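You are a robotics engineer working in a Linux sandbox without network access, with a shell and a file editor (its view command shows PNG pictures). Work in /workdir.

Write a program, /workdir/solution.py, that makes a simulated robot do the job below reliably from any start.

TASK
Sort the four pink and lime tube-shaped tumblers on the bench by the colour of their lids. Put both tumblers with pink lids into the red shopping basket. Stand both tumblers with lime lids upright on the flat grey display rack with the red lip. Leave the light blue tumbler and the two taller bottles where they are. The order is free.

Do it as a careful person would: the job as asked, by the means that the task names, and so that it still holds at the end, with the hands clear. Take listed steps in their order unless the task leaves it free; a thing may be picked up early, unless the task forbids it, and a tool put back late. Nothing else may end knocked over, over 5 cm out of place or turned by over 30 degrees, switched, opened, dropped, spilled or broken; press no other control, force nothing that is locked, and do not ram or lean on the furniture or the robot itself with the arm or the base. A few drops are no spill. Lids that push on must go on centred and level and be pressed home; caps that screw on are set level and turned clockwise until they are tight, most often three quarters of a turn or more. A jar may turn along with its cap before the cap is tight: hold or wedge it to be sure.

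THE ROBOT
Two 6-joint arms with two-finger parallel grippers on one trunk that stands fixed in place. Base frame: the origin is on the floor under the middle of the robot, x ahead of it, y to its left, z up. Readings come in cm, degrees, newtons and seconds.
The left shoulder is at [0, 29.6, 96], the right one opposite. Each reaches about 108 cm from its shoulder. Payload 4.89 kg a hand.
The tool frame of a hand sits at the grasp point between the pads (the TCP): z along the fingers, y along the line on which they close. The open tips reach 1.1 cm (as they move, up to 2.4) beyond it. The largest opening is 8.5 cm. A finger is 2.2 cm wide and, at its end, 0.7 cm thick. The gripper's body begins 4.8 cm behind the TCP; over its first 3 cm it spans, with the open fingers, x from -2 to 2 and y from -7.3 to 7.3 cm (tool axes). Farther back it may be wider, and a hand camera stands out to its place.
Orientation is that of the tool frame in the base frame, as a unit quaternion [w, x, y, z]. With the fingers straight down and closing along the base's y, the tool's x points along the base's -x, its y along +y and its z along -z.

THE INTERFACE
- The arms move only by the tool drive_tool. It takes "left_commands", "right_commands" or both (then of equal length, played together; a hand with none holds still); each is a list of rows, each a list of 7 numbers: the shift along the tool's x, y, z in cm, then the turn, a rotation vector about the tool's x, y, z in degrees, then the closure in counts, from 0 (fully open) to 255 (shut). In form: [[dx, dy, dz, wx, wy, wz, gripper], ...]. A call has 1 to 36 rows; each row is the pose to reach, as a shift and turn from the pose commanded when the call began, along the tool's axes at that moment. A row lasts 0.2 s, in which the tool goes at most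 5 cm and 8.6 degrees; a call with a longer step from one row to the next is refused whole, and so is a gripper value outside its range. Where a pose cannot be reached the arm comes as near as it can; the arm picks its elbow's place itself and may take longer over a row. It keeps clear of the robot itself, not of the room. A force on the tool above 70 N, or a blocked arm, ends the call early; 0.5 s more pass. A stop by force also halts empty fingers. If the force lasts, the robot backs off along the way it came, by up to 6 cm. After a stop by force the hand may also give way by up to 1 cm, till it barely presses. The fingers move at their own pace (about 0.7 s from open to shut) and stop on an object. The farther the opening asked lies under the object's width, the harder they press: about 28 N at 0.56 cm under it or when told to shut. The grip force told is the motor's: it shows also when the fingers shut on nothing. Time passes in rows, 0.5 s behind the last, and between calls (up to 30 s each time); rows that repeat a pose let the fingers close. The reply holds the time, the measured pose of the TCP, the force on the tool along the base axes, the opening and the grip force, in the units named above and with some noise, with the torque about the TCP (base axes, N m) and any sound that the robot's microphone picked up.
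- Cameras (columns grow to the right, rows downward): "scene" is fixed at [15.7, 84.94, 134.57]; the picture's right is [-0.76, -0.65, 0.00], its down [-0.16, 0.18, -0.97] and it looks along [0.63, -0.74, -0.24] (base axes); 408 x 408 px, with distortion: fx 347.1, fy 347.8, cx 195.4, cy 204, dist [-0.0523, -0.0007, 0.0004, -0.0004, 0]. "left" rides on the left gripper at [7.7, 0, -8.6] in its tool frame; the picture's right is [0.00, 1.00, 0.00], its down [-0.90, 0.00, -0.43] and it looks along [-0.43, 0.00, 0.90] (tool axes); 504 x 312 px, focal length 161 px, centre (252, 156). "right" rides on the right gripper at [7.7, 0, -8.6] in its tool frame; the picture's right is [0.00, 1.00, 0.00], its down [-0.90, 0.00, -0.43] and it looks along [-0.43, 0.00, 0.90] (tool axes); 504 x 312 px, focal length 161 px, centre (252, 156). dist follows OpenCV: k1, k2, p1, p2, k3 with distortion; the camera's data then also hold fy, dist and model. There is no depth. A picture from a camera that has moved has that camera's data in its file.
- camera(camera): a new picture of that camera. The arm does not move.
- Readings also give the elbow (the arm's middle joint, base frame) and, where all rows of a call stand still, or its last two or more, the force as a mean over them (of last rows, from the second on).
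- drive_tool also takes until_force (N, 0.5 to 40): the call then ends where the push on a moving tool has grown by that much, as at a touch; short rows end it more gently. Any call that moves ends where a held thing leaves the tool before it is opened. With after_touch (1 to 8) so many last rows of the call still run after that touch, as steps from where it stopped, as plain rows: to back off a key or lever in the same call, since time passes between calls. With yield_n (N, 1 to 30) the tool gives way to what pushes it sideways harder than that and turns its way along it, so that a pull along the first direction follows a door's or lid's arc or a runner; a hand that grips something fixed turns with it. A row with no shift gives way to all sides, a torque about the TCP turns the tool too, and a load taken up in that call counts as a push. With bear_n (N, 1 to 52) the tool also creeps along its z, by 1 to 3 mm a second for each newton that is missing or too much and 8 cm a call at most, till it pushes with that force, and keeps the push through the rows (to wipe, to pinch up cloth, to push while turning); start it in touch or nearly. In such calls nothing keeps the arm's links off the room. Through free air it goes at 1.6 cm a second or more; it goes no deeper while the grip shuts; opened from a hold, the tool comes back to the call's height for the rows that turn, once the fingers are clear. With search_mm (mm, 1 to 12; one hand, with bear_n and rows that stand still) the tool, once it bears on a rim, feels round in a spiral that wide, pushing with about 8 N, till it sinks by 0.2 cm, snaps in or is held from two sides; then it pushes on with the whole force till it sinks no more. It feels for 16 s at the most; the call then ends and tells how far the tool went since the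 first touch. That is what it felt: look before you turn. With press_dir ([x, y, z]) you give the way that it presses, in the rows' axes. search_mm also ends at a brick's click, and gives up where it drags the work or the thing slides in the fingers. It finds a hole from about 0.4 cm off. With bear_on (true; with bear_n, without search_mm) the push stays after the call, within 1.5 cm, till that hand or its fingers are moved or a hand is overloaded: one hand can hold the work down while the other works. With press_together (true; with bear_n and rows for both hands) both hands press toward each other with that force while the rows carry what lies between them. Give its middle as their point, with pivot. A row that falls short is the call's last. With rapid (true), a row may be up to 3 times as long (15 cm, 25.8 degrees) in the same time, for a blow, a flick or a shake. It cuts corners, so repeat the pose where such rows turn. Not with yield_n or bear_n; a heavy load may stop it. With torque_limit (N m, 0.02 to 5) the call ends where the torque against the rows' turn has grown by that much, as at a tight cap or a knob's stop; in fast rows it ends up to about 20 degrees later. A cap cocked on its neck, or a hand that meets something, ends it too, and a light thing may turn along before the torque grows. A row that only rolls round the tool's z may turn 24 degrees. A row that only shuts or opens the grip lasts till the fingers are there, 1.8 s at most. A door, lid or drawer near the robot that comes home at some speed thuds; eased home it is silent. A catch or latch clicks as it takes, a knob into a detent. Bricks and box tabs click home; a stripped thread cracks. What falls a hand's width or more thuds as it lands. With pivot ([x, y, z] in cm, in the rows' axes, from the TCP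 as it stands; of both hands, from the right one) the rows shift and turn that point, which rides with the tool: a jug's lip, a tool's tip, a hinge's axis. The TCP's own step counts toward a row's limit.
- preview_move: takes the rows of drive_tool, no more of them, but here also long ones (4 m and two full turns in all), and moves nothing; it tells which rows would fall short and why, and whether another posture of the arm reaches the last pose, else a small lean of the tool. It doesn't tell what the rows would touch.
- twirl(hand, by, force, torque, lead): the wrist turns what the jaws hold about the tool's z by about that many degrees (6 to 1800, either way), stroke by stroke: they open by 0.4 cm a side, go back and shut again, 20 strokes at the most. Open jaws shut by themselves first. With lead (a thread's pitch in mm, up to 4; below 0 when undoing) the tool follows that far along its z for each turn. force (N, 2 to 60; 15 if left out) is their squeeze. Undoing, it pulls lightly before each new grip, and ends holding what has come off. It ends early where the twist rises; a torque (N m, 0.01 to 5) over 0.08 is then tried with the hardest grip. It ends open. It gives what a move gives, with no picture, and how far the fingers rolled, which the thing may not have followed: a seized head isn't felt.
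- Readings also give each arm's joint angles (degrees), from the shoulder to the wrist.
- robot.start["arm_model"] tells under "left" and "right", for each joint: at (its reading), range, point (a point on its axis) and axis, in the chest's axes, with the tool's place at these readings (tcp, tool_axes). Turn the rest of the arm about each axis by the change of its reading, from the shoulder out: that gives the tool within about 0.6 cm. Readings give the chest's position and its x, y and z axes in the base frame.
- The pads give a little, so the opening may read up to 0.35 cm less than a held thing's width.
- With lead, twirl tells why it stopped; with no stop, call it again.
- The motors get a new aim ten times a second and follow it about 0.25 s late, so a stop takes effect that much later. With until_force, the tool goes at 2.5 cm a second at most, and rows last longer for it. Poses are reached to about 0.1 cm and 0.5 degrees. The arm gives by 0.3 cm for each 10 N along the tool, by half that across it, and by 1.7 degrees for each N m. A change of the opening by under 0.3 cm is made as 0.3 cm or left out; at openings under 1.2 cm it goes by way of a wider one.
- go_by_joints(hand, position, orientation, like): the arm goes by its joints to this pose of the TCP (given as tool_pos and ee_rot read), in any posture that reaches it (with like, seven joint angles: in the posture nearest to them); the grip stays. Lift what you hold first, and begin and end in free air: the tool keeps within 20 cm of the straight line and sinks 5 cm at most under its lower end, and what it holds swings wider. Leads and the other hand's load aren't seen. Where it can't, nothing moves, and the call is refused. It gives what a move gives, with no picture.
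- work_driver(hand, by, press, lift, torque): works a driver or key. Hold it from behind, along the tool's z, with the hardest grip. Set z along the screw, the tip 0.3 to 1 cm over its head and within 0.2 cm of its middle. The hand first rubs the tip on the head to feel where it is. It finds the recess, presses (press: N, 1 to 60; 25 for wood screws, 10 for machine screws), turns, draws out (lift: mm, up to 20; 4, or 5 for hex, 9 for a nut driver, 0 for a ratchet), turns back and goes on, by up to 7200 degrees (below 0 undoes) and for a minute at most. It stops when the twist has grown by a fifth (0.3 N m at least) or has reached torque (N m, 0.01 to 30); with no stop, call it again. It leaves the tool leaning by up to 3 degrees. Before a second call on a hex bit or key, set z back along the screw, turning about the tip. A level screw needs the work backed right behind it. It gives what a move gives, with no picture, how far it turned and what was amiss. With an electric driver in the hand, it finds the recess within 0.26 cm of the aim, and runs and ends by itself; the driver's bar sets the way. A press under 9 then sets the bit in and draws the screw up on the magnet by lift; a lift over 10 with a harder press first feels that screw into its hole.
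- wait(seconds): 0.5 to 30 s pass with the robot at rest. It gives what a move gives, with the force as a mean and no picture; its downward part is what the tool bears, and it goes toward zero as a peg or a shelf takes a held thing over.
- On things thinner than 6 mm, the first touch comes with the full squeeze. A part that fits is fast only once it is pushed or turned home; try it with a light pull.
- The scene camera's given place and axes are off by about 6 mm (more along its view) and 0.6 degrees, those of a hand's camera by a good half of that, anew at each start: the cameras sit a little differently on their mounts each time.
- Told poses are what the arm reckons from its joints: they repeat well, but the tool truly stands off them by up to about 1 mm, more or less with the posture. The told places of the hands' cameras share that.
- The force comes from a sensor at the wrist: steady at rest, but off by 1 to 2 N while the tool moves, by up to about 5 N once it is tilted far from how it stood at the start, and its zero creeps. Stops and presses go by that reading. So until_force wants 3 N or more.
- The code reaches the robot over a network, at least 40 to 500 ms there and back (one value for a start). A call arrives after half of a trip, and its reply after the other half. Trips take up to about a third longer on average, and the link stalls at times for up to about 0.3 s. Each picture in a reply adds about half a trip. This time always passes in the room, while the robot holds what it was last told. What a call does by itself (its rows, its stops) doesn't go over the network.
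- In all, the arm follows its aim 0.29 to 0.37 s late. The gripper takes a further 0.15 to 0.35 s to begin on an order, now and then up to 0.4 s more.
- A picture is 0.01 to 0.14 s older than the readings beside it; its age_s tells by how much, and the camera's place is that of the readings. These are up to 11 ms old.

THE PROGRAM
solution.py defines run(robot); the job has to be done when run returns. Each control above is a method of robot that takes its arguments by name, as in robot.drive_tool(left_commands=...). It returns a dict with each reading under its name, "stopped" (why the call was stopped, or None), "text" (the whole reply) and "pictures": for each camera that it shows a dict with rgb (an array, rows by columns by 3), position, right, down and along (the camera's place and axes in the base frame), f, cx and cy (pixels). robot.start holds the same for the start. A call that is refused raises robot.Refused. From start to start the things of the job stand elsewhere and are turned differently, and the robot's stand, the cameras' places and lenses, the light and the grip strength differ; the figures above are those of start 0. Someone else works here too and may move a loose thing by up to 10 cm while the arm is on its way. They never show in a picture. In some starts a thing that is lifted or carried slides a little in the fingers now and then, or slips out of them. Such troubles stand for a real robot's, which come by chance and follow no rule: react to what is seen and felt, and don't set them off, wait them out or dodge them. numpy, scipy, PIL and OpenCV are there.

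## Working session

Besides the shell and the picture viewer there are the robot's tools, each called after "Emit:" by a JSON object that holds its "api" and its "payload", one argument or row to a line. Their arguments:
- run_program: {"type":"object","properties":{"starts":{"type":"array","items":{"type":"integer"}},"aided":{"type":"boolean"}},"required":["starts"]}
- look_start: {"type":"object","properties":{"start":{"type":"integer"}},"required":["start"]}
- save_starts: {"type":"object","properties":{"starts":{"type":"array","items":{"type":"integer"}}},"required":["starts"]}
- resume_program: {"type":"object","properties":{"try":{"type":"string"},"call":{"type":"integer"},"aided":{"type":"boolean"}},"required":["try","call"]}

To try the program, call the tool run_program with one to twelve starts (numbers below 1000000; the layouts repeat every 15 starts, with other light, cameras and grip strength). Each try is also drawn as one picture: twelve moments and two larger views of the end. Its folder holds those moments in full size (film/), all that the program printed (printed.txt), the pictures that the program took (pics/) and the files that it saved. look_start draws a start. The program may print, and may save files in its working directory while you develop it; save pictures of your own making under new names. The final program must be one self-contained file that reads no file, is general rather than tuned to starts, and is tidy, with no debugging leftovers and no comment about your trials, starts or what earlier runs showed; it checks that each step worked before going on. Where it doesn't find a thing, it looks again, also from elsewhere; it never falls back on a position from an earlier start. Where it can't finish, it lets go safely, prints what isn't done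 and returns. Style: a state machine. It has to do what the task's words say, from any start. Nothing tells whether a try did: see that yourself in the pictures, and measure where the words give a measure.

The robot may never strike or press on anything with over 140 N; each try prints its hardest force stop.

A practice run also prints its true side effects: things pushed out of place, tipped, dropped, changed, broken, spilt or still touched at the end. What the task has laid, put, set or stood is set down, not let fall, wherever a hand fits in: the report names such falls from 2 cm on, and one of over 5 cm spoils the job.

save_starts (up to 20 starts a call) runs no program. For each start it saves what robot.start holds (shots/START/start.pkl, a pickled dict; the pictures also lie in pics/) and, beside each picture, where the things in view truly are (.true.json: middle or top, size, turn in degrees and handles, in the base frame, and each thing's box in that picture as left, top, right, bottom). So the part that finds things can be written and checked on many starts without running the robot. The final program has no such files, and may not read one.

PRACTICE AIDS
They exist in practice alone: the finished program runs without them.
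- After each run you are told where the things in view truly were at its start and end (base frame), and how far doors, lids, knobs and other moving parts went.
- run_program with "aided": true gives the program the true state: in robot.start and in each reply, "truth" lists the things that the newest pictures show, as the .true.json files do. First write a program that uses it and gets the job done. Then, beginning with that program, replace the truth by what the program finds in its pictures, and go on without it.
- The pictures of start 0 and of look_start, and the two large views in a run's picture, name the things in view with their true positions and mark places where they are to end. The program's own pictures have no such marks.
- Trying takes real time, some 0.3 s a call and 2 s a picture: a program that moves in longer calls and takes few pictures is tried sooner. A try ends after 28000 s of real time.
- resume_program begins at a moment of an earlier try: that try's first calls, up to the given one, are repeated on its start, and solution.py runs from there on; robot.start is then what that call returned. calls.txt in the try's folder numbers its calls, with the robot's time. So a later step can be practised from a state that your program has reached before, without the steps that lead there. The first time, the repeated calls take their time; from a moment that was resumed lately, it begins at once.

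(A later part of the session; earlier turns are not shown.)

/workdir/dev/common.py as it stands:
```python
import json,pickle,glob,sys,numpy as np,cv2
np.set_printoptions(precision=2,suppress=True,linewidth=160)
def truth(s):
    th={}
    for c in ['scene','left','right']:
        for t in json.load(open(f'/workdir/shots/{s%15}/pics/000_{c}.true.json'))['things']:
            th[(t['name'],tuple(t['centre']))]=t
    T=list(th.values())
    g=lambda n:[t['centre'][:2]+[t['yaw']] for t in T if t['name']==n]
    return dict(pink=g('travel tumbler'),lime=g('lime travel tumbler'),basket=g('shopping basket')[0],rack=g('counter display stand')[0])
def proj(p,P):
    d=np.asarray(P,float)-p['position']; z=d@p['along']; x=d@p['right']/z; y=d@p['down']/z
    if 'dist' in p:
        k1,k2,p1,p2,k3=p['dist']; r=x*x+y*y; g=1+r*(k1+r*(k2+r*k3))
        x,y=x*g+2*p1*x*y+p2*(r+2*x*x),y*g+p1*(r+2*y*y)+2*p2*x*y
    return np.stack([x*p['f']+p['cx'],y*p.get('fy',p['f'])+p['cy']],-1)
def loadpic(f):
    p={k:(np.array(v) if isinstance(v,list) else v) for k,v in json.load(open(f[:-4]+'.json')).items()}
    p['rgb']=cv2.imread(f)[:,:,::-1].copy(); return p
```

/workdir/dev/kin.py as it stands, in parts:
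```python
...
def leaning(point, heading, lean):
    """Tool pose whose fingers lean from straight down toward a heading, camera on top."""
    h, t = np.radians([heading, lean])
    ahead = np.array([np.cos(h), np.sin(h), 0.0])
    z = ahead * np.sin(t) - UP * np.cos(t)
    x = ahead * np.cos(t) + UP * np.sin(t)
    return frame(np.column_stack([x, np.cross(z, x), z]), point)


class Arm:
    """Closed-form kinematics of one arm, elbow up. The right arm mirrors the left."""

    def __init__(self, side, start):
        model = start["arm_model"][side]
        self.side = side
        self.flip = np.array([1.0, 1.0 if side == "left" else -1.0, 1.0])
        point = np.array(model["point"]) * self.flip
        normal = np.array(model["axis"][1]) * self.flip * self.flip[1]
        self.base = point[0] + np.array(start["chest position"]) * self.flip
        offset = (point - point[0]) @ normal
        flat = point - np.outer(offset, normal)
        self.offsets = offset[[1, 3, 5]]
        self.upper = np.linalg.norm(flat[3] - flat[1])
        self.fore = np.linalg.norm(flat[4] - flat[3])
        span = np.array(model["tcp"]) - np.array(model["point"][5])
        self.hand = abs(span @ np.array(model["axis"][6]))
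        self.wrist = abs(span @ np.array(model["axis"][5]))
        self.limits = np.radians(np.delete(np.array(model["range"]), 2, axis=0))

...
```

View /workdir/v/a.png

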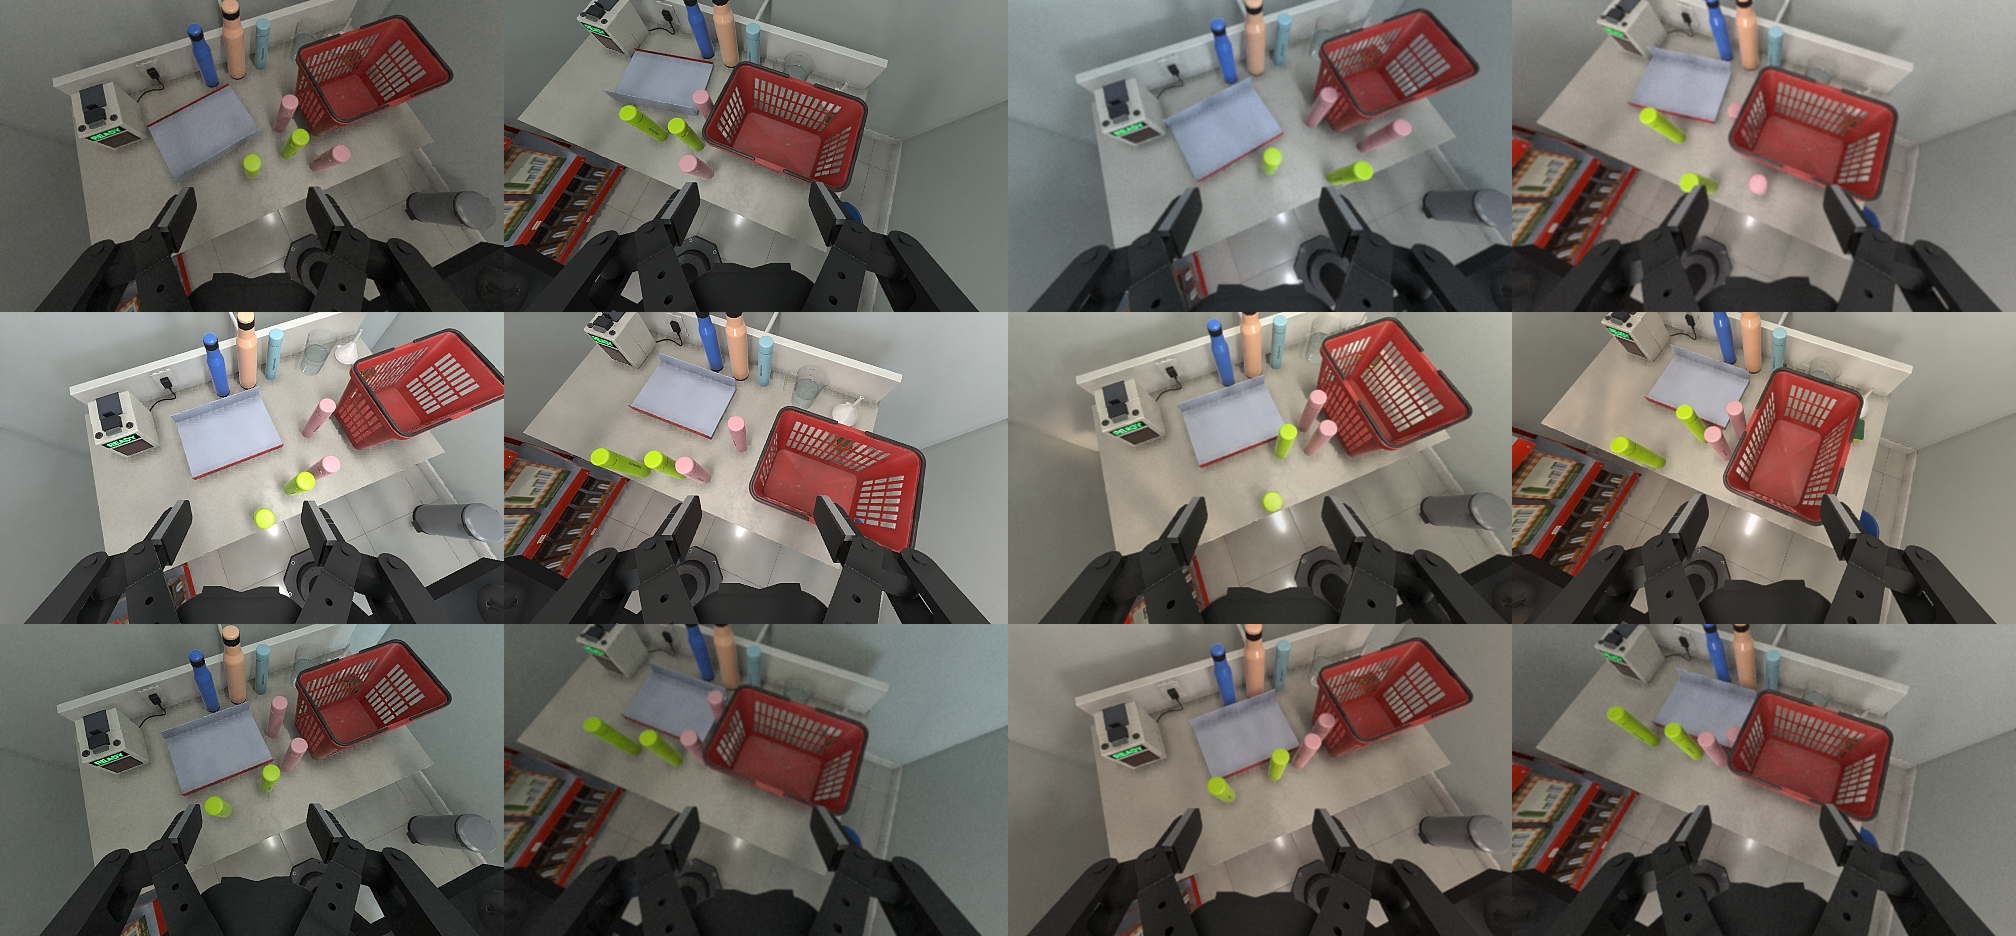

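```bash
cd /workdir; rm v/a.png; python3 dev/t2.py
```

```text
corner [ 58.32 -60.1   80.  ]
edge [67.76 47.4  80.  ]
blue [125.72  18.25  80.  ]
peach [125.35   4.87  80.  ]
lt [124.97  -8.93  80.  ]
lt top [124.17  -6.48 100.  ]
printer [109.1   69.46  80.  ]
printer [109.22  53.72  80.  ]
glass [123.42 -29.39  80.  ]
back [132.41  34.85  80.  ]
left edge [102.05  79.79  80.  ]
```

View /workdir/v/a.png

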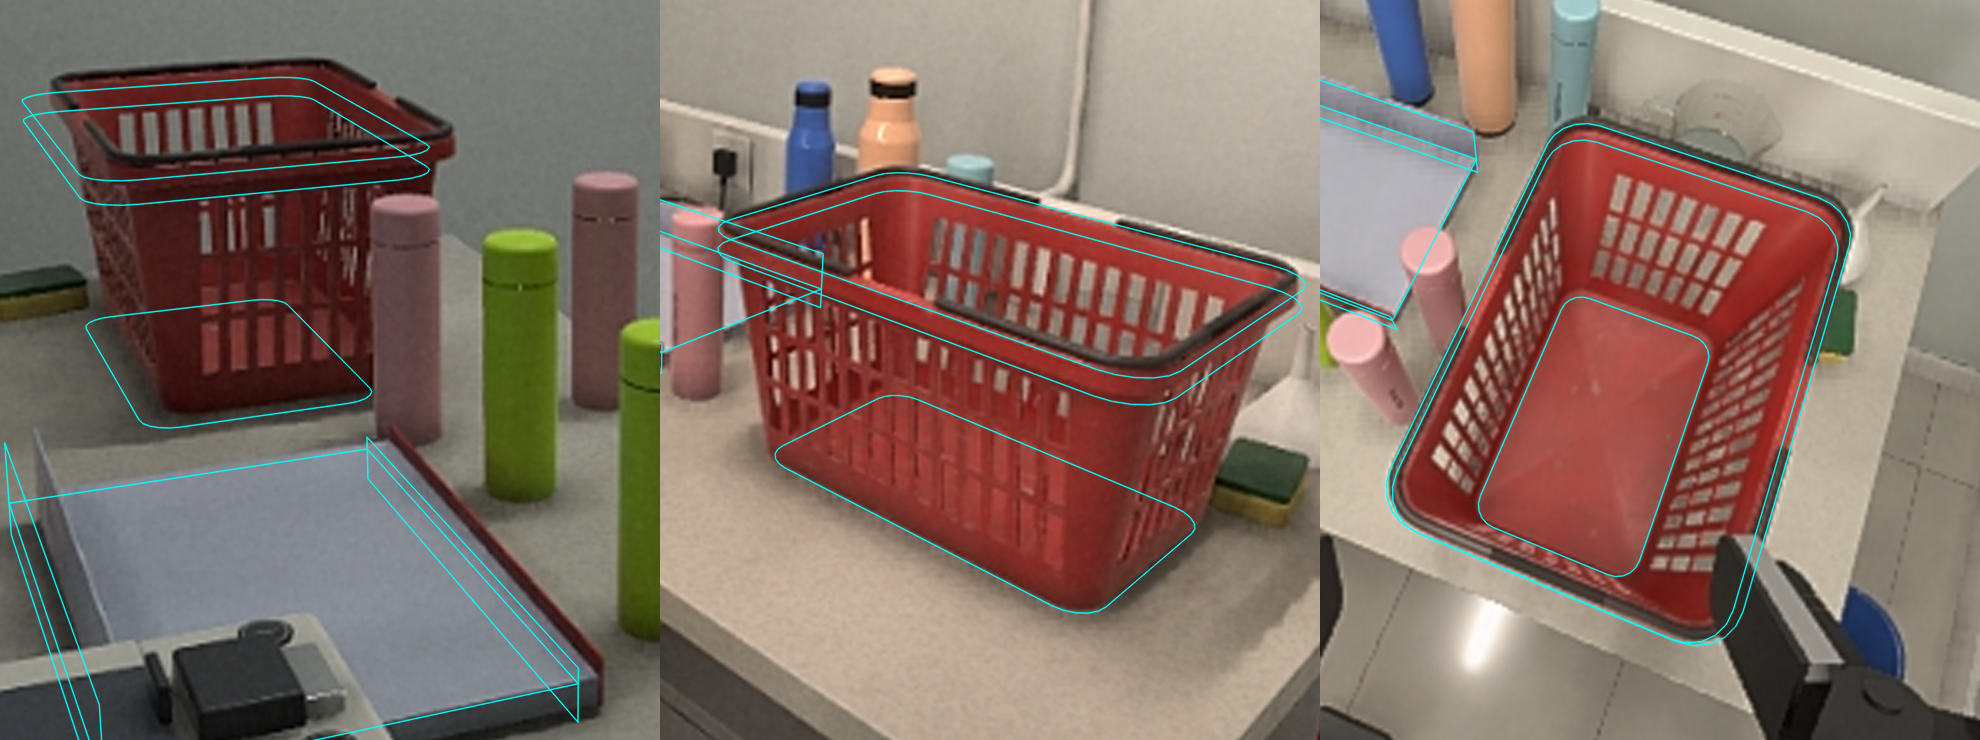

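```bash
cd /workdir; python3 -c "
from PIL import Image
import glob
W=Image.new('RGB',(1600,533))
for i,(f,b) in enumerate((('shots/8/pics/000_scene.png',(288,10,408,170)),('shots/3/pics/000_scene.png',(200,0,305,140)),('shots/13/pics/000_scene.png',(250,0,400,200)),('shots/4/pics/000_scene.png',(288,0,408,160)))):
    W.paste(Image.open(f).crop(b).resize((400,533),Image.BICUBIC).point(lambda v:int(255*(v/255)**0.6)),(i*400,0))
W.save('v/a.png')
"
```

```text
(no output)
```

View /workdir/v/a.png

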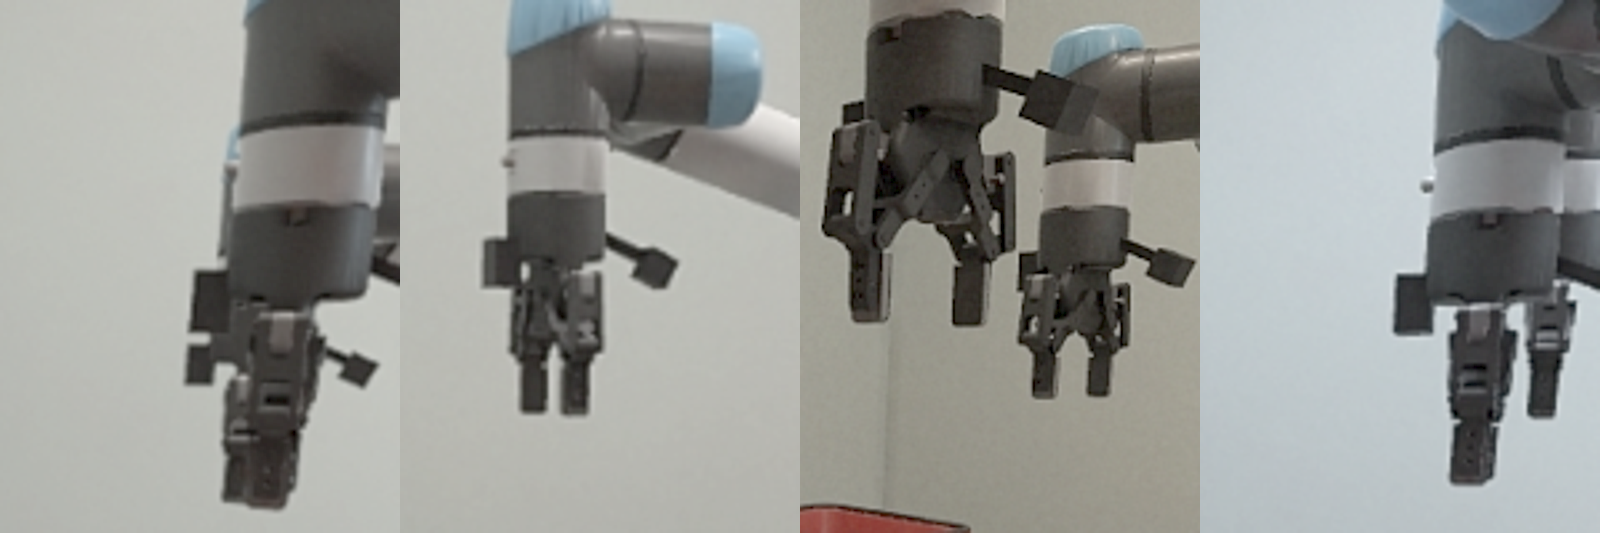

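```bash
cd /workdir; cat > dev/p1_base.py <<'EOF'
"""Sorts the tumblers: pink lids into the basket, lime lids upright onto the rack.

Lengths are in cm in the base frame and poses are 4 x 4 matrices. A tumbler's frame sits
at its middle with z toward the lid; those of basket and rack sit on the bench top.
"""
from dataclasses import dataclass, field, replace

import cv2
import numpy as np
from scipy.ndimage import map_coordinates
from scipy.optimize import least_squares, minimize
from scipy.spatial.distance import cdist
from scipy.spatial.transform import Rotation

SIDES = ("left", "right")
UP = np.array([0.0, 0.0, 1.0])
GOAL = {"pink": "basket", "lime": "rack"}
PER_COLOUR = 2

BENCH_TOP = 80.0
RADIUS, HALF_LENGTH, LID_HEIGHT = 2.8, 10.0, 2.9
BASKET_FOOT, BASKET_MOUTH, BASKET_RIM = (17.0, 10.5), (20.2, 13.7), (21.5, 15.0)
BASKET_HEIGHT = 23.0
RACK_HALF, RACK_LIP, RACK_BACK = (20.0, 13.8), 3.5, 7.2
FLOOR = {"bench": 0.0, "basket": 0.5, "rack": 2.5}

OPEN, SHUT = 0, 255
FULL_OPENING = 8.5


# ---------------------------------------------------------------- geometry

def unit(v):
    v = np.asarray(v, float)
    return v / np.maximum(np.linalg.norm(v, axis=-1, keepdims=True), 1e-9)


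def frame(axes, origin):
    pose = np.eye(4)
    pose[:3, :3], pose[:3, 3] = axes, origin
    return pose


def turned(axis, degrees, origin=(0, 0, 0)):
    return frame(Rotation.from_euler(axis, degrees, degrees=True).as_matrix(), origin)


def shifted(pose, shift):
    return frame(pose[:3, :3], pose[:3, 3] + shift)


def to_base(pose, points):
    return points @ np.swapaxes(pose[..., :3, :3], -1, -2) + pose[..., None, :3, 3]


def to_local(pose, points):
    return (points - pose[:3, 3]) @ pose[:3, :3]


def grid(*axes):
    return np.stack(np.meshgrid(*axes, indexing="ij"), -1).reshape(-1, len(axes))


def ring(radius, height, count):
    angle = np.linspace(0, 2 * np.pi, count, endpoint=False)
    return np.column_stack([radius * np.cos(angle), radius * np.sin(angle), np.full(count, height)])


def leaning(point, heading, lean):
    """Tool pose whose fingers lean from straight down toward a heading, camera on top."""
    return turned("ZYX", [heading, -lean, 180], point)


def standing(x, y, floor):
    return frame(np.eye(3), (x, y, BENCH_TOP + floor + HALF_LENGTH))


def lying(x, y, floor, yaw):
    """Pose of a tumbler on its side: lid toward the yaw, x axis down."""
    return turned("ZY", [yaw, 90], (x, y, BENCH_TOP + floor + RADIUS))


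def outside(*gaps):
    """Signed distance to a solid from the signed distances to its pairs of faces."""
    gaps = np.array(gaps)
    return np.sqrt((np.maximum(gaps, 0) ** 2).sum(0)) + np.minimum(gaps.max(0), 0)


def rectangle_distance(p, half, corner=0.0):
    return outside(abs(p[..., 0]) - half[0] + corner, abs(p[..., 1]) - half[1] + corner) - corner


def cylinder_distance(p, radius=RADIUS, half=HALF_LENGTH):
    return outside(np.hypot(p[..., 0], p[..., 1]) - radius, abs(p[..., 2]) - half)


def basket_wall(p):
    """Level distance to the tapered wall, negative inside the basket."""
    half = [np.interp(p[..., 2], (0, BASKET_HEIGHT), ends) for ends in zip(BASKET_FOOT, BASKET_MOUTH)]
    return rectangle_distance(p, half, 3.0)


def basket_distance(p):
    wall = outside(abs(basket_wall(p)) - 0.2, p[..., 2] - BASKET_HEIGHT)
    rim = outside(abs(rectangle_distance(p, BASKET_RIM, 4.0) + 0.8) - 0.8,
                  abs(p[..., 2] - BASKET_HEIGHT + 0.4) - 1.6)
    return np.minimum(wall, rim)


def rack_distance(p):
    along, across, height = abs(p[..., 0]) - RACK_HALF[0], p[..., 1], p[..., 2]
    return np.min([outside(along, abs(across) - RACK_HALF[1], height - FLOOR["rack"]),
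                   outside(along, abs(across + RACK_HALF[1]), height - RACK_LIP),
                   outside(along, abs(across - RACK_HALF[1]), height - RACK_BACK)], axis=0)


def beads(start, end, radius, count):
    """Spheres (x, y, z, radius) strung from one point to another."""
    centres = np.linspace(start, end, count, axis=-2)
    return np.concatenate([centres, np.full(centres.shape[:-1] + (1,), radius)], -1)


def carried(poses, spheres):
    centres = to_base(poses, spheres[:, :3])
    return np.concatenate([centres, np.broadcast_to(spheres[:, 3:], centres.shape[:-1] + (1,))], -1)


def finger_spheres(opening):
    inner = opening / 2
    slide = np.sqrt(5.75 ** 2 - (inner - 0.55) ** 2) - 4.4
    parts = []
    for x, y in grid((-1, 1), (-1, 1)):
        heel = (0.9 * x, y * (inner + 2.4), slide - 4.0)
        parts += [beads((0.7 * x, y * (inner + 0.4), slide + 0.7),
                        (0.7 * x, y * (inner + 0.9), slide - 1.8), 0.45, 3),
                  beads((1.3 * x, y * (inner + 1.0), slide - 3.2), heel, 0.7, 2),
                  beads((1.2 * x, y * (inner + 2.3), slide - 5.4), (1.2 * x, 6.2 * y, -7.9), 0.8, 3),
                  beads((1.1 * x, y * inner, slide - 4.9), (1.1 * x, 4.5 * y, -8.0), 0.9, 2)]
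    return np.concatenate(parts)


HAND_BODY = np.concatenate([
    beads((0, -1.8, -8.2), (0, 1.8, -8.2), 2.2, 2),
    np.column_stack([ring(2.8, -10.2, 8), np.full(8, 1.1)]),
    beads((-4.6, 0, -8.6), (-4.6, 0, -10.3), 1.7, 2),
    beads((5.0, 0, -11.4), (6.5, 0, -10.7), 1.0, 2),
    beads((8.3, -0.7, -9.9), (8.3, 0.7, -9.9), 2.0, 2)])
TUMBLER_BODY = np.concatenate([
    beads((0, 0, RADIUS - HALF_LENGTH), (0, 0, HALF_LENGTH - RADIUS), RADIUS, 8),
    *(np.column_stack([ring(RADIUS - 0.4, end * (HALF_LENGTH - 0.4), 8), np.full(8, 0.4)])
      for end in (-1, 1))])


class Arm:
    """Closed-form kinematics of one arm, elbow up. The right arm mirrors the left."""

    def __init__(self, side, start):
        model = start["arm_model"][side]
        self.side = side
        self.flip = np.array([1.0, 1.0 if side == "left" else -1.0, 1.0])
        point = np.array(model["point"]) * self.flip
        normal = np.array(model["axis"][1]) * self.flip * self.flip[1]
        self.base = point[0] + np.array(start["chest position"]) * self.flip
        offset = (point - point[0]) @ normal
        flat = point - np.outer(offset, normal)
        self.offsets = offset[[1, 3, 5]]
        self.upper = np.linalg.norm(flat[3] - flat[1])
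        self.fore = np.linalg.norm(flat[4] - flat[3])
        span = np.array(model["tcp"]) - np.array(model["point"][5])
        self.hand = abs(span @ np.array(model["axis"][6]))
        self.link = abs(span @ np.array(model["axis"][5]))
        self.low, self.high = np.radians(np.delete(model["range"], 2, axis=0) + [2, -2]).T
        self.low[[2, 4]], self.high[4] = np.radians([10, 22]), np.radians(158)
        self.lookout = self.view_pose((65, 26, 134), -22, 39)

    def view_pose(self, point, heading, lean):
        """A pose given for the left arm, on this arm's side."""
        return leaning(np.array(point) * self.flip, heading * self.flip[1], lean)

    def solve(self, poses):
        """Joint angles for tool poses, NaN where they are out of reach."""
        poses = np.reshape(poses, (-1, 4, 4))
        x, z, p = (poses[:, :3, i] * self.flip for i in (0, 2, 3))
        w = p - self.hand * z - self.base
        with np.errstate(invalid="ignore"):
            pan = np.arctan2(w[:, 1], w[:, 0]) - np.arcsin(self.offsets[2] / np.hypot(w[:, 0], w[:, 1]))
            ahead = np.stack([np.cos(pan), np.sin(pan), 0 * pan], 1)
            normal = np.cross(UP, ahead)
            link = unit(np.cross(z, normal))
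            w = w - self.link * link
            out, up = (w * ahead).sum(1), w[:, 2]
            elbow = np.arccos((out ** 2 + up ** 2 - self.upper ** 2 - self.fore ** 2)
                              / (2 * self.upper * self.fore))
        lift = np.arctan2(out, up) - np.arctan2(self.fore * np.sin(elbow),
                                                self.upper + self.fore * np.cos(elbow))
        pitch = lift + elbow + np.arctan2(link[:, 2], (link * ahead).sum(1))
        pitch = (pitch + np.pi / 2) % (2 * np.pi) - np.pi / 2
        swing = np.arccos(np.clip(-(z * normal).sum(1), -1, 1))
        roll = np.arctan2((np.cross(link, x) * z).sum(1), -(link * x).sum(1))
        return np.stack([-pan, lift, elbow, pitch, swing, roll], 1)

    def allows(self, q):
        return ((q >= self.low) & (q <= self.high)).all(1)

    def chain(self, q):
        """Tool poses for joint angles, and spheres that cover the links up to the gripper."""
        cos, sin = (lambda a: np.cos(a)[:, None]), (lambda a: np.sin(a)[:, None])
        ahead = np.stack([np.cos(q[:, 0]), -np.sin(q[:, 0]), 0 * q[:, 0]], 1)
        normal = np.cross(UP, ahead)
        bend = q[:, 1] + q[:, 2]
        elbow = self.base + self.upper * (ahead * sin(q[:, 1]) + UP * cos(q[:, 1]))
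        wrist = elbow + self.fore * (ahead * sin(bend) + UP * cos(bend))
        link = ahead * cos(q[:, 3] - bend) + UP * sin(q[:, 3] - bend)
        z = -normal * cos(q[:, 4]) + np.cross(normal, link) * sin(q[:, 4])
        x = -link * cos(q[:, 5]) + np.cross(z, link) * sin(q[:, 5])
        upper, fore, hand = (normal * offset for offset in self.offsets)
        knuckle = wrist + hand + self.link * link
        tip = knuckle + self.hand * z
        links = np.concatenate([beads(self.base + upper, elbow + upper, 6.5, 5),
                                beads(elbow + fore, wrist + fore, 4.4, 10),
                                beads(wrist + fore + 2 * normal, wrist + hand, 4.3, 5),
                                beads(wrist + hand - 1.5 * link, knuckle, 4.3, 4),
                                beads(knuckle - 2 * z, tip - 13 * z, 4.2, 5)], 1)
        links[..., :3] *= self.flip
        x, z, tip = x * self.flip, z * self.flip, tip * self.flip
        poses = np.tile(np.eye(4), (len(q), 1, 1))
        poses[:, :3] = np.stack([x, np.cross(z, x), z, tip], 2)
        return poses, links

    def route(self, *stops):
        """Closely spaced poses on straight legs through the stops, or None if out of reach."""
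        q = self.solve(np.array(stops))
        if np.isnan(q).any():
            return None
        legs = [stops[0][None]]
        for a, b, qa, qb in zip(stops, stops[1:], q, q[1:]):
            count = 2 + int(max(np.linalg.norm(b[:3, 3] - a[:3, 3]), 20 * abs(qb - qa).max()))
            leg = self.chain(np.linspace(qa, qb, count))[0]
            turn = Rotation.from_matrix(b[:3, :3] @ a[:3, :3].T).as_rotvec()
            if abs(qb - qa)[5] < np.pi / 3:
                turns = Rotation.from_rotvec(np.linspace(0 * turn, turn, count))
                leg[:, :3, :3] = turns.as_matrix() @ a[:3, :3]
            leg[:, :3, 3] = np.linspace(a[:3, 3], b[:3, 3], count)
            legs.append(leg[1:])
        path = np.concatenate(legs)
        return path if (abs(np.diff(self.solve(path), axis=0)) < 0.5).all() else None

    def drawn_in(self, pose, direction=None):
        """The pose, moved level toward the shoulder as far as is needed to reach it."""
        inward = unit((self.base * self.flip - pose[:3, 3]) * (1, 1, 0))
        if direction is not None:
            inward = direction * np.sign(direction @ inward)
        options = np.array([shifted(pose, inward * step) for step in np.arange(0, 20, 0.5)])
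        return options[np.argmax(self.solve(options)[:, 2] > np.radians(16))]


@dataclass(eq=False)
class Tumbler:
    colour: str
    pose: np.ndarray

    @property
    def centre(self):
        return self.pose[:3, 3]

    @property
    def upright(self):
        return self.pose[2, 2] > 0.98


@dataclass
class World:
    """What stands on the bench. Bystanders are (x, y, radius, height) of things to leave alone."""
    basket: np.ndarray
    rack: np.ndarray
    tumblers: list = field(default_factory=list)
    bystanders: list = field(default_factory=list)

    def without(self, tumbler):
        return replace(self, tumblers=[t for t in self.tumblers if t is not tumbler])

    def ground(self, point):
        """Names what lies under a point."""
        if basket_wall(to_local(self.basket, point)) < 0:
            return "basket"
        return "rack" if rectangle_distance(to_local(self.rack, point), RACK_HALF) < 0 else "bench"

    def is_sorted(self, tumbler):
        goal = GOAL[tumbler.colour]
        return self.ground(tumbler.centre) == goal and (tumbler.upright or goal == "basket")

    def clearance(self, spheres):
        """Least gap between each set of spheres and the things."""
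        p = spheres[..., :3]
        gaps = [p[..., 2] - BENCH_TOP, basket_distance(to_local(self.basket, p)),
                rack_distance(to_local(self.rack, p))]
        gaps += [cylinder_distance(to_local(t.pose, p)) for t in self.tumblers]
        gaps += [cylinder_distance(p - (x, y, BENCH_TOP), radius, height)
                 for x, y, radius, height in self.bystanders]
        return (np.min(gaps, axis=0) - spheres[..., 3]).min(-1)
EOF
cat > dev/p3_plan.py <<'EOF'


# ---------------------------------------------------------------- planning

HOVER = 10.0
LEAST_GAP, GOOD_GAP = 0.3, 2.5
RELAY_COST = 5.0


@dataclass
class Move:
    """One pick and place. The grip is the tool's pose in the tumbler's frame."""
    arm: Arm
    tumbler: Tumbler
    grip: np.ndarray
    place: np.ndarray
    ground: str
    cost: float


def gap_cost(gap):
    return np.where(gap < LEAST_GAP, np.inf, 2 * np.maximum(GOOD_GAP - gap, 0) ** 2)


class Planner:
    """Finds grips, places and paths for one arm and one tumbler that keep clear of the rest."""

    def __init__(self, arm, idle_arm, world, tumbler):
        self.arm, self.tumbler, self.world = arm, tumbler, world.without(tumbler)
        idle = idle_arm.lookout
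        self.idle = np.concatenate([idle_arm.chain(idle_arm.solve(idle))[1][0, ::2],
                                    carried(idle, np.array([[1.0, 0, -6, 9.5]]))])

    def gaps(self, poses, opening=FULL_OPENING):
        links = self.arm.chain(self.arm.solve(poses))[1]
        hand = carried(poses, np.concatenate([HAND_BODY, finger_spheres(opening)]))
        coarse = np.concatenate([links[:, ::4], carried(poses, np.array([[1.0, 0, -6, 9.5]]))], 1)
        apart = (cdist(coarse[..., :3].reshape(-1, 3), self.idle[:, :3]) - self.idle[:, 3]).min(1)
        apart = (apart.reshape(coarse.shape[:2]) - coarse[..., 3]).min(1) - 2
        return np.minimum(self.world.clearance(np.concatenate([links, hand], 1)), apart)

    def hover(self, pose):
        """Where the open hand comes from and goes to, clear of the tumbler between its fingers."""
        return self.arm.drawn_in(shifted(pose, HOVER * UP), unit(np.cross(pose[:3, 1], UP)))

    def rank(self, poses, costs, count):
        """The cheapest few of the poses, as (cost, pose), with the way in and out counted."""
        q = self.arm.solve(poses)
        usable = self.arm.allows(q)
        poses, q = poses[usable], np.degrees(q[usable])
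        costs = (costs[usable] + (np.maximum(35 - q[:, 2], 0) / 15) ** 2 + ((q[:, 4] - 80) / 50) ** 2
                 + np.maximum(abs(q[:, 5]) - 165, 0) / 10 + (160 - q[:, 5]) / 600)
        best = []
        order = np.argsort(costs)
        for batch in np.array_split(order, 1 + len(order) // 100):
            if not len(batch) or (len(best) == count and costs[batch[0]] >= best[-1][0]):
                break
            bounds = costs[batch] + gap_cost(self.gaps(poses[batch]))
            for bound, i in sorted(zip(bounds, batch))[:2 * count]:
                if bound >= (best[-1][0] if len(best) == count else np.inf):
                    break
                way = self.arm.route(poses[i], self.hover(poses[i]))
                cost = np.inf if way is None else costs[i] + gap_cost(self.gaps(way).min())
                if np.isfinite(cost):
                    best = sorted(best + [(float(cost), poses[i])], key=lambda b: b[0])[:count]
        return best

    def carry(self, start, end, grip):
        """(cost, path) that takes the held tumbler up, across and down to just over the end."""
        load = carried(np.linalg.inv(grip), TUMBLER_BODY)
        lifted, lowered = shifted(start, 1.2 * UP), shifted(end, 3 * UP)
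        steps = np.concatenate([ring(reach, 3.0, count) for reach, count in ((0, 1), (2, 12), (4, 12))])
        room = [self.world.clearance(carried(np.array([shifted(start, step + rise * UP)
                                                       for rise in (0, 6)]), load)).min() for step in steps]
        step = steps[np.argmax(np.minimum(room, GOOD_GAP) - 0.1 * np.linalg.norm(steps, axis=1))]
        freed = self.arm.drawn_in(shifted(lifted, step * (1, 1, 0)))
        bottoms = [carried(pose, load)[:, 2].min() - 0.4 - BENCH_TOP for pose in (freed, lowered)]
        best = (np.inf, None)
        for height in (4.0, RACK_LIP + 3, RACK_BACK + 3, 2 * HALF_LENGTH + 3, BASKET_HEIGHT + 4.5):
            tops = [self.arm.drawn_in(shifted(pose, max(height - bottom, 0) * UP))
                    for pose, bottom in zip((freed, lowered), bottoms)]
            path = self.arm.route(start, lifted, freed, *tops, lowered)
            if path is None:
                continue
            aloft = path[np.linalg.norm(path[:, :3, 3] - start[:3, 3], axis=1) > np.linalg.norm(step)]
            gap = min(self.gaps(path, 2 * RADIUS).min() + 0.5,
                      self.world.clearance(carried(aloft, load)).min(initial=GOOD_GAP))
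            cost = gap_cost(gap) + height / 15
            if cost < best[0]:
                best = (float(cost), path)
            if gap >= GOOD_GAP:
                break
        return best

    def spots(self, ground):
        """Places (x, y) on the named ground, with a cost for being near an edge or a neighbour."""
        world = self.world
        if ground == "bench":
            known = [to_base(pose, grid((-a, a), (-b, b), (0,))) for pose, (a, b) in
                     ((world.basket, BASKET_FOOT), (world.rack, RACK_HALF))]
            hull = cv2.convexHull(np.concatenate(known)[:, :2].astype(np.float32))
            spots = grid(np.arange(60, 100, 3.0), np.arange(-30, 46, 3.0))
            spots = spots[[cv2.pointPolygonTest(hull, tuple(spot), True) > -9 for spot in spots]]
            costs = np.hypot(spots[:, 0], 2 * spots[:, 1] - 10) / 10 - 7
        else:
            pose, half = (world.basket, BASKET_FOOT) if ground == "basket" else (world.rack, RACK_HALF)
            local = grid(*(np.linspace(5 - h, h - 5, int(h - 5)) for h in half), (0,))
            spots = to_base(pose, local)[:, :2]
            costs = (np.maximum(rectangle_distance(local, half) + 9, 0) / 3) ** 2
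            if not any(world.ground(t.centre) == ground for t in world.tumblers):
                costs += np.maximum(6 - abs(local[:, 0]), 0) / 3
        for other in world.tumblers:
            level = np.column_stack([spots, np.full(len(spots), other.centre[2])])
            costs += (np.maximum(10 - cylinder_distance(to_local(other.pose, level)), 0) / 3) ** 2
        return spots, costs

    def rests(self, ground, upright):
        """Poses in which the tumbler could be set down, with their costs."""
        spots, costs = self.spots(ground)
        turns = np.array([turned("z", yaw) for yaw in range(0, 360, 10 if upright else 15)])
        model = standing(0, 0, FLOOR[ground]) if upright else lying(0, 0, FLOOR[ground], 0)
        poses = np.tile(turns @ model, (len(spots), 1, 1))
        poses[:, :2, 3] = np.repeat(spots, len(turns), axis=0)
        costs = np.repeat(costs, len(turns))
        if ground == "bench" and not upright:
            costs += 3 * (1 + poses[:, 0, 2])
        raised = carried(poses, TUMBLER_BODY) + (0, 0, GOOD_GAP, 0)
        costs += gap_cost(self.world.clearance(raised))
        if ground == "bench":
            beside = rectangle_distance(to_local(self.world.rack, raised[..., :3]), RACK_HALF)
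            costs += gap_cost((beside - raised[..., 3]).min(1))
        return poses[np.isfinite(costs)], costs[np.isfinite(costs)]

    def grips(self):
        """Ways to hold the tumbler: (cost, grip, turns of that grip about the tumbler's axis)."""
        if self.tumbler.pose[2, 2] > 0.7:
            for lean in (38, 30, 44, 50, 20, 56):
                depth = min(2.7 / np.cos(np.radians(lean)), 4.5)
                grip = leaning((0, 0, HALF_LENGTH - depth), 0, lean)
                yield ((lean - 38) / 20) ** 2, grip, range(0, 360, 5)
        else:
            for lean, height in ((90, 0), (70, 2), (110, -2), (55, 4), (125, -4), (45, 6)):
                for roll in (0, 180):
                    grip = leaning((-0.3, 0, height), 0, lean) @ turned("z", roll)
                    body = carried(grip, HAND_BODY)
                    if (cylinder_distance(body) - body[:, 3]).min() > 0.5:
                        yield abs(height) / 6, grip, (0, -15, 15, -30, 30)

    def best_move(self, ground, upright, extra_cost=0.0):
        rests, rest_costs = self.rests(ground, upright)
        best = None
        for grip_cost, grip, turns in self.grips():
            grips = np.array([turned("z", turn) @ grip for turn in turns])
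            picks = self.tumbler.pose @ grips
            picks = self.rank(picks, 3 * abs(picks[:, 2, 1]), 3)
            base = grip_cost + extra_cost
            if not picks or (best and base + picks[0][0] >= best.cost):
                continue
            places = self.rank(rests @ grip, rest_costs, 4)
            pairs = sorted(((base + a + b, pick, place) for a, pick in picks for b, place in places),
                           key=lambda pair: pair[0])
            for cost, pick, place in pairs:
                if best and cost >= best.cost - 0.3:
                    break
                held = np.linalg.inv(self.tumbler.pose) @ pick
                carry_cost = self.carry(pick, place, held)[0]
                if cost + carry_cost < (best.cost if best else np.inf):
                    best = Move(self.arm, self.tumbler, held, place, ground, cost + carry_cost)
                if carry_cost < 2:
                    break
        return best


def cheapest(moves):
    return min(filter(None, moves), key=lambda move: move.cost, default=None)


def plan_move(arms, world, tumbler, may_relay=True):
    """The best move for a tumbler: to its goal, or else to a handier place on the bench."""
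    planners = [Planner(arms[a], arms[b], world, tumbler) for a, b in (SIDES, SIDES[::-1])]
    goal = GOAL[tumbler.colour]
    fallen = tumbler.pose[2, 2] <= 0.7
    ends = [(goal, True, 0.0)]
    if fallen and goal == "basket":
        ends.append((goal, False, 0.0))
    if may_relay:
        ends.append(("bench", True, RELAY_COST))
        if fallen:
            ends.append(("bench", False, 2 * RELAY_COST))
    best = None
    for ground, upright, extra_cost in ends:
        if best is None or best.cost > extra_cost:
            best = cheapest([best] + [p.best_move(ground, upright, extra_cost) for p in planners])
    return best
EOF
cat > dev/t3.py <<'EOF'
from common import *
import time
exec(open('dev/p1_base.py').read()); exec(open('dev/p3_plan.py').read())
d=pickle.load(open('shots/0/start.pkl','rb'))
arms={s:Arm(s,d) for s in SIDES}
def desc(P): 
    z=P[:3,2]; return f"{P[:3,3]} h{np.degrees(np.arctan2(z[1],z[0])):.0f} l{np.degrees(np.arccos(-z[2])):.0f}"
def tworld(s):
    t=truth(s)
    return World(turned('z',t['basket'][2],(*t['basket'][:2],80)),turned('z',t['rack'][2],(*t['rack'][:2],80)),[Tumbler(c,standing(*p[:2],0)) for c in ('pink','lime') for p in t[c]])
def play(w):
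    for k in range(8):
        todo=sorted([t for t in w.tumblers if not w.is_sorted(t)],key=lambda t:t.centre[0])
        if not todo: return True
        t0=time.time()
        m=cheapest([plan_move(arms,w,t) for t in todo])
        if m is None: print('  STUCK'); return False
        pick=m.tumbler.pose@m.grip
        pl=Planner(m.arm,arms[SIDES[m.arm.side=='left']],w,m.tumbler)
        q=np.degrees(m.arm.solve([pick,m.place]))
        print(f"  {m.tumbler.colour} {m.arm.side[0]} {desc(pick)} -> {m.ground} {desc(m.place)} c{m.cost:.1f} gap{pl.gaps(np.array([pick,m.place]))} elb{q[:,2].round()} roll{q[:,5].round()} {time.time()-t0:.1f}s")
        m.tumbler.pose=m.place@np.linalg.inv(m.grip)
if __name__=='__main__':
    np.set_printoptions(precision=1)
    for s in map(int,sys.argv[1:]):
        print(s); play(tworld(s))
EOF
python3 dev/t3.py 0 1 3 5 7 9 11 12 13
```

```text
0
  lime l [65.9  0.5 96.6] h-40 l38 -> rack [98.2 12.3 99.1] h-30 l38 c0.4 gap[3.4 7.1] elb[104.  47.] roll[164. 161.] 1.3s
  lime l [71.1 13.8 96.6] h-30 l38 -> rack [103.3  25.1  99.1] h-20 l38 c0.4 gap[9.5 3.8] elb[107.  40.] roll[162. 163.] 1.6s
  pink r [78.1 -3.7 96.9] h-30 l30 -> basket [ 92.  -23.4  97.4] h20 l30 c2.7 gap[3.4 3.1] elb[68. 67.] roll[-128.  163.] 0.9s
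  pink l [98.4 -2.5 96.2] h-40 l44 -> bench [75.   3.  96.2] h-40 l44 c6.2 gap[2.4 9.5] elb[32. 96.] roll[161. 161.] 0.6s
  pink r [75.   3.  96.6] h40 l38 -> basket [ 92.  -36.5  97.1] h20 l38 c1.9 gap[5.4 2.3] elb[86. 77.] roll[164. 155.] 0.4s
1
  lime l [79.4  5.2 96.6] h-35 l38 -> rack [99.9 22.5 99.1] h-20 l38 c0.7 gap[2.6 7.5] elb[86. 51.] roll[163. 165.] 3.3s
  lime l [77.5 21.8 96.6] h-25 l38 -> rack [104.4  40.7  99.1] h-10 l38 c0.7 gap[9.5 8.6] elb[101.  42.] roll[160. 164.] 2.2s
  pink r [70.1 -3.8 96.6] h40 l38 -> basket [ 92.  -18.4  97.1] h30 l38 c1.9 gap[3.3 3. ] elb[101.  70.] roll[160. 157.] 1.9s
  pink l [91.5  2.9 96.6] h-40 l38 -> bench [75.   3.  96.6] h-40 l38 c5.8 gap[2.8 7.8] elb[57. 92.] roll[157. 160.] 1.0s
  pink r [75.   3.  96.6] h5 l38 -> basket [ 92.  -31.5  97.1] h20 l38 c2.4 gap[3.9 2.3] elb[82. 76.] roll[-162.  159.] 0.3s
3
  lime l [78.  18.1 96.6] h-25 l38 -> rack [99.6 22.  99.1] h-20 l38 c0.4 gap[9.5 9.5] elb[99. 52.] roll[163. 165.] 1.2s
  lime l [64.5 -4.2 96.6] h-45 l38 -> rack [101.8  39.7  99.1] h-10 l38 c0.4 gap[9.5 8. ] elb[101.  51.] roll[163. 164.] 1.0s
  pink r [ 71.5 -22.2  96.6] h20 l38 -> basket [ 92.  -23.4  97.1] h30 l38 c1.9 gap[4. 3.] elb[112.  72.] roll[165. 154.] 0.7s
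  pink l [90.  -7.  95.8] h-90 l50 -> bench [75.   3.  95.8] h-40 l50 c7.3 gap[3.2 9.5] elb[26. 98.] roll[107. 162.] 0.3s
  pink r [75.   3.  96.6] h40 l38 -> basket [ 92.  -36.5  97.1] h20 l38 c1.9 gap[5.4 2.3] elb[86. 77.] roll[164. 155.] 0.3s
5
  lime l [65.  22.9 96.6] h-20 l38 -> rack [98.2 12.3 99.1] h-30 l38 c0.4 gap[8.7 9.5] elb[122.  47.] roll[165. 161.] 1.1s
  lime l [70.3  7.8 96.6] h-35 l38 -> rack [103.3  25.1  99.1] h-20 l38 c0.4 gap[3.  3.8] elb[104.  40.] roll[162. 163.] 1.9s
  pink r [72.1 -1.6 96.6] h40 l38 -> basket [ 85.3 -35.4  97.1] h30 l38 c1.9 gap[9.5 2.9] elb[96. 89.] roll[162. 144.] 0.6s
  pink r [ 90.3 -10.2  96.9] h30 l30 -> basket [ 85.5 -50.6  97.4] h-0 l30 c2.0 gap[2.6 2.6] elb[61. 85.] roll[162. 164.] 0.3s
7
  lime l [86.8  9.5 96.6] h-30 l38 -> rack [103.2  29.4  99.1] h-20 l38 c0.4 gap[3.7 9.5] elb[76. 43.] roll[164. 161.] 4.8s
  lime l [69.3 22.3 96.2] h-25 l44 -> rack [103.2  12.3  98.7] h-30 l44 c0.6 gap[9.5 5.4] elb[119.  35.] roll[161. 162.] 4.5s
  pink r [83.2 -2.5 96.9] h-5 l30 -> basket [ 98.1 -27.1  97.4] h20 l30 c2.5 gap[2.4 5.1] elb[65. 51.] roll[-156.  161.] 4.4s
  pink r [94.3 -4.8 96.6] h-30 l38 -> basket [ 85.  -27.1  97.1] h20 l38 c4.4 gap[1.8 3.4] elb[29. 90.] roll[-135.  161.] 1.6s
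9
  lime l [74.4 17.4 96.6] h-25 l38 -> rack [103.2  29.4  99.1] h-20 l38 c0.4 gap[5.  7.2] elb[104.  43.] roll[164. 161.] 1.8s
  lime l [80.9 30.8 96.2] h-15 l44 -> rack [103.2  12.3  98.7] h-30 l44 c0.5 gap[9.5 5.4] elb[102.  35.] roll[164. 162.] 1.5s
  pink r [71.2 -7.3 96.6] h35 l38 -> basket [ 97.  -23.4  97.1] h30 l38 c1.9 gap[7.8 3. ] elb[102.  60.] roll[162. 154.] 1.3s
  pink r [90.9 -2.2 96.2] h-35 l44 -> basket [ 97.  -36.5  96.7] h50 l44 c3.4 gap[2.6 3. ] elb[36. 58.] roll[-128.  123.] 0.9s
11
  lime l [71.8 11.7 96.6] h-30 l38 -> rack [98.2 12.3 99.1] h-30 l38 c0.4 gap[7.6 8. ] elb[105.  47.] roll[164. 161.] 1.1s
  lime l [80.7 28.6 96.6] h-15 l38 -> rack [103.3  25.1  99.1] h-20 l38 c0.4 gap[9.5 3.8] elb[99. 40.] roll[165. 163.] 1.5s
  pink r [79.2  0.9 96.9] h65 l30 -> basket [ 92.  -23.4  97.4] h20 l30 c2.1 gap[2.5 3.1] elb[69. 67.] roll[134. 163.] 0.7s
  pink l [99.9 -4.2 95.8] h-55 l50 -> bench [75.   3.  95.8] h-40 l50 c8.1 gap[2.5 9.5] elb[17. 98.] roll[149. 162.] 0.3s
  pink r [75.   3.  96.6] h40 l38 -> basket [ 92.  -36.5  97.1] h20 l38 c1.9 gap[5.4 2.3] elb[86. 77.] roll[164. 155.] 0.4s
12
  lime l [76.5 34.6 96.6] h-10 l38 -> rack [103.3  38.7  99.1] h-10 l38 c0.4 gap[9.5 9.5] elb[108.  46.] roll[165. 165.] 1.9s
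  lime l [79.2 15.3 96.6] h-30 l38 -> rack [103.3  23.7  99.1] h-20 l38 c0.4 gap[6.5 4. ] elb[95. 40.] roll[160. 164.] 1.7s
  pink r [84.1  3.4 96.6] h-30 l38 -> basket [ 92.  -18.4  97.1] h30 l38 c2.7 gap[2.6 3. ] elb[46. 70.] roll[-126.  157.] 1.9s
  pink l [101.    2.3  96.2] h-40 l44 -> bench [75.   3.  96.2] h-40 l44 c6.2 gap[2.6 8. ] elb[29. 96.] roll[158. 161.] 0.3s
  pink r [75.   3.  96.6] h5 l38 -> basket [ 92.  -31.5  97.1] h20 l38 c2.4 gap[3.9 2.3] elb[82. 76.] roll[-162.  159.] 0.4s
13
  lime l [84.  12.3 96.6] h-30 l38 -> rack [100.1  23.8  99.1] h-20 l38 c0.4 gap[4.3 7. ] elb[84. 51.] roll[162. 164.] 1.3s
  lime l [82.5 33.4 96.2] h-15 l44 -> rack [100.7   6.7  98.7] h-30 l44 c0.5 gap[9.5 5.3] elb[100.  38.] roll[162. 165.] 1.3s
  pink r [85.   0.7 96.9] h-10 l30 -> basket [ 92.  -23.4  97.4] h20 l30 c2.5 gap[2.4 3.1] elb[54. 67.] roll[-150.  163.] 0.7s
  pink l [90.  -7.  95.8] h-90 l50 -> bench [75.   0.  95.8] h-40 l50 c8.6 gap[3.2 9.4] elb[26. 96.] roll[107. 164.] 0.4s
  pink r [75.   0.  96.6] h40 l38 -> basket [ 92.  -36.5  97.1] h20 l38 c1.9 gap[3.  2.3] elb[89. 77.] roll[162. 155.] 0.3s
```

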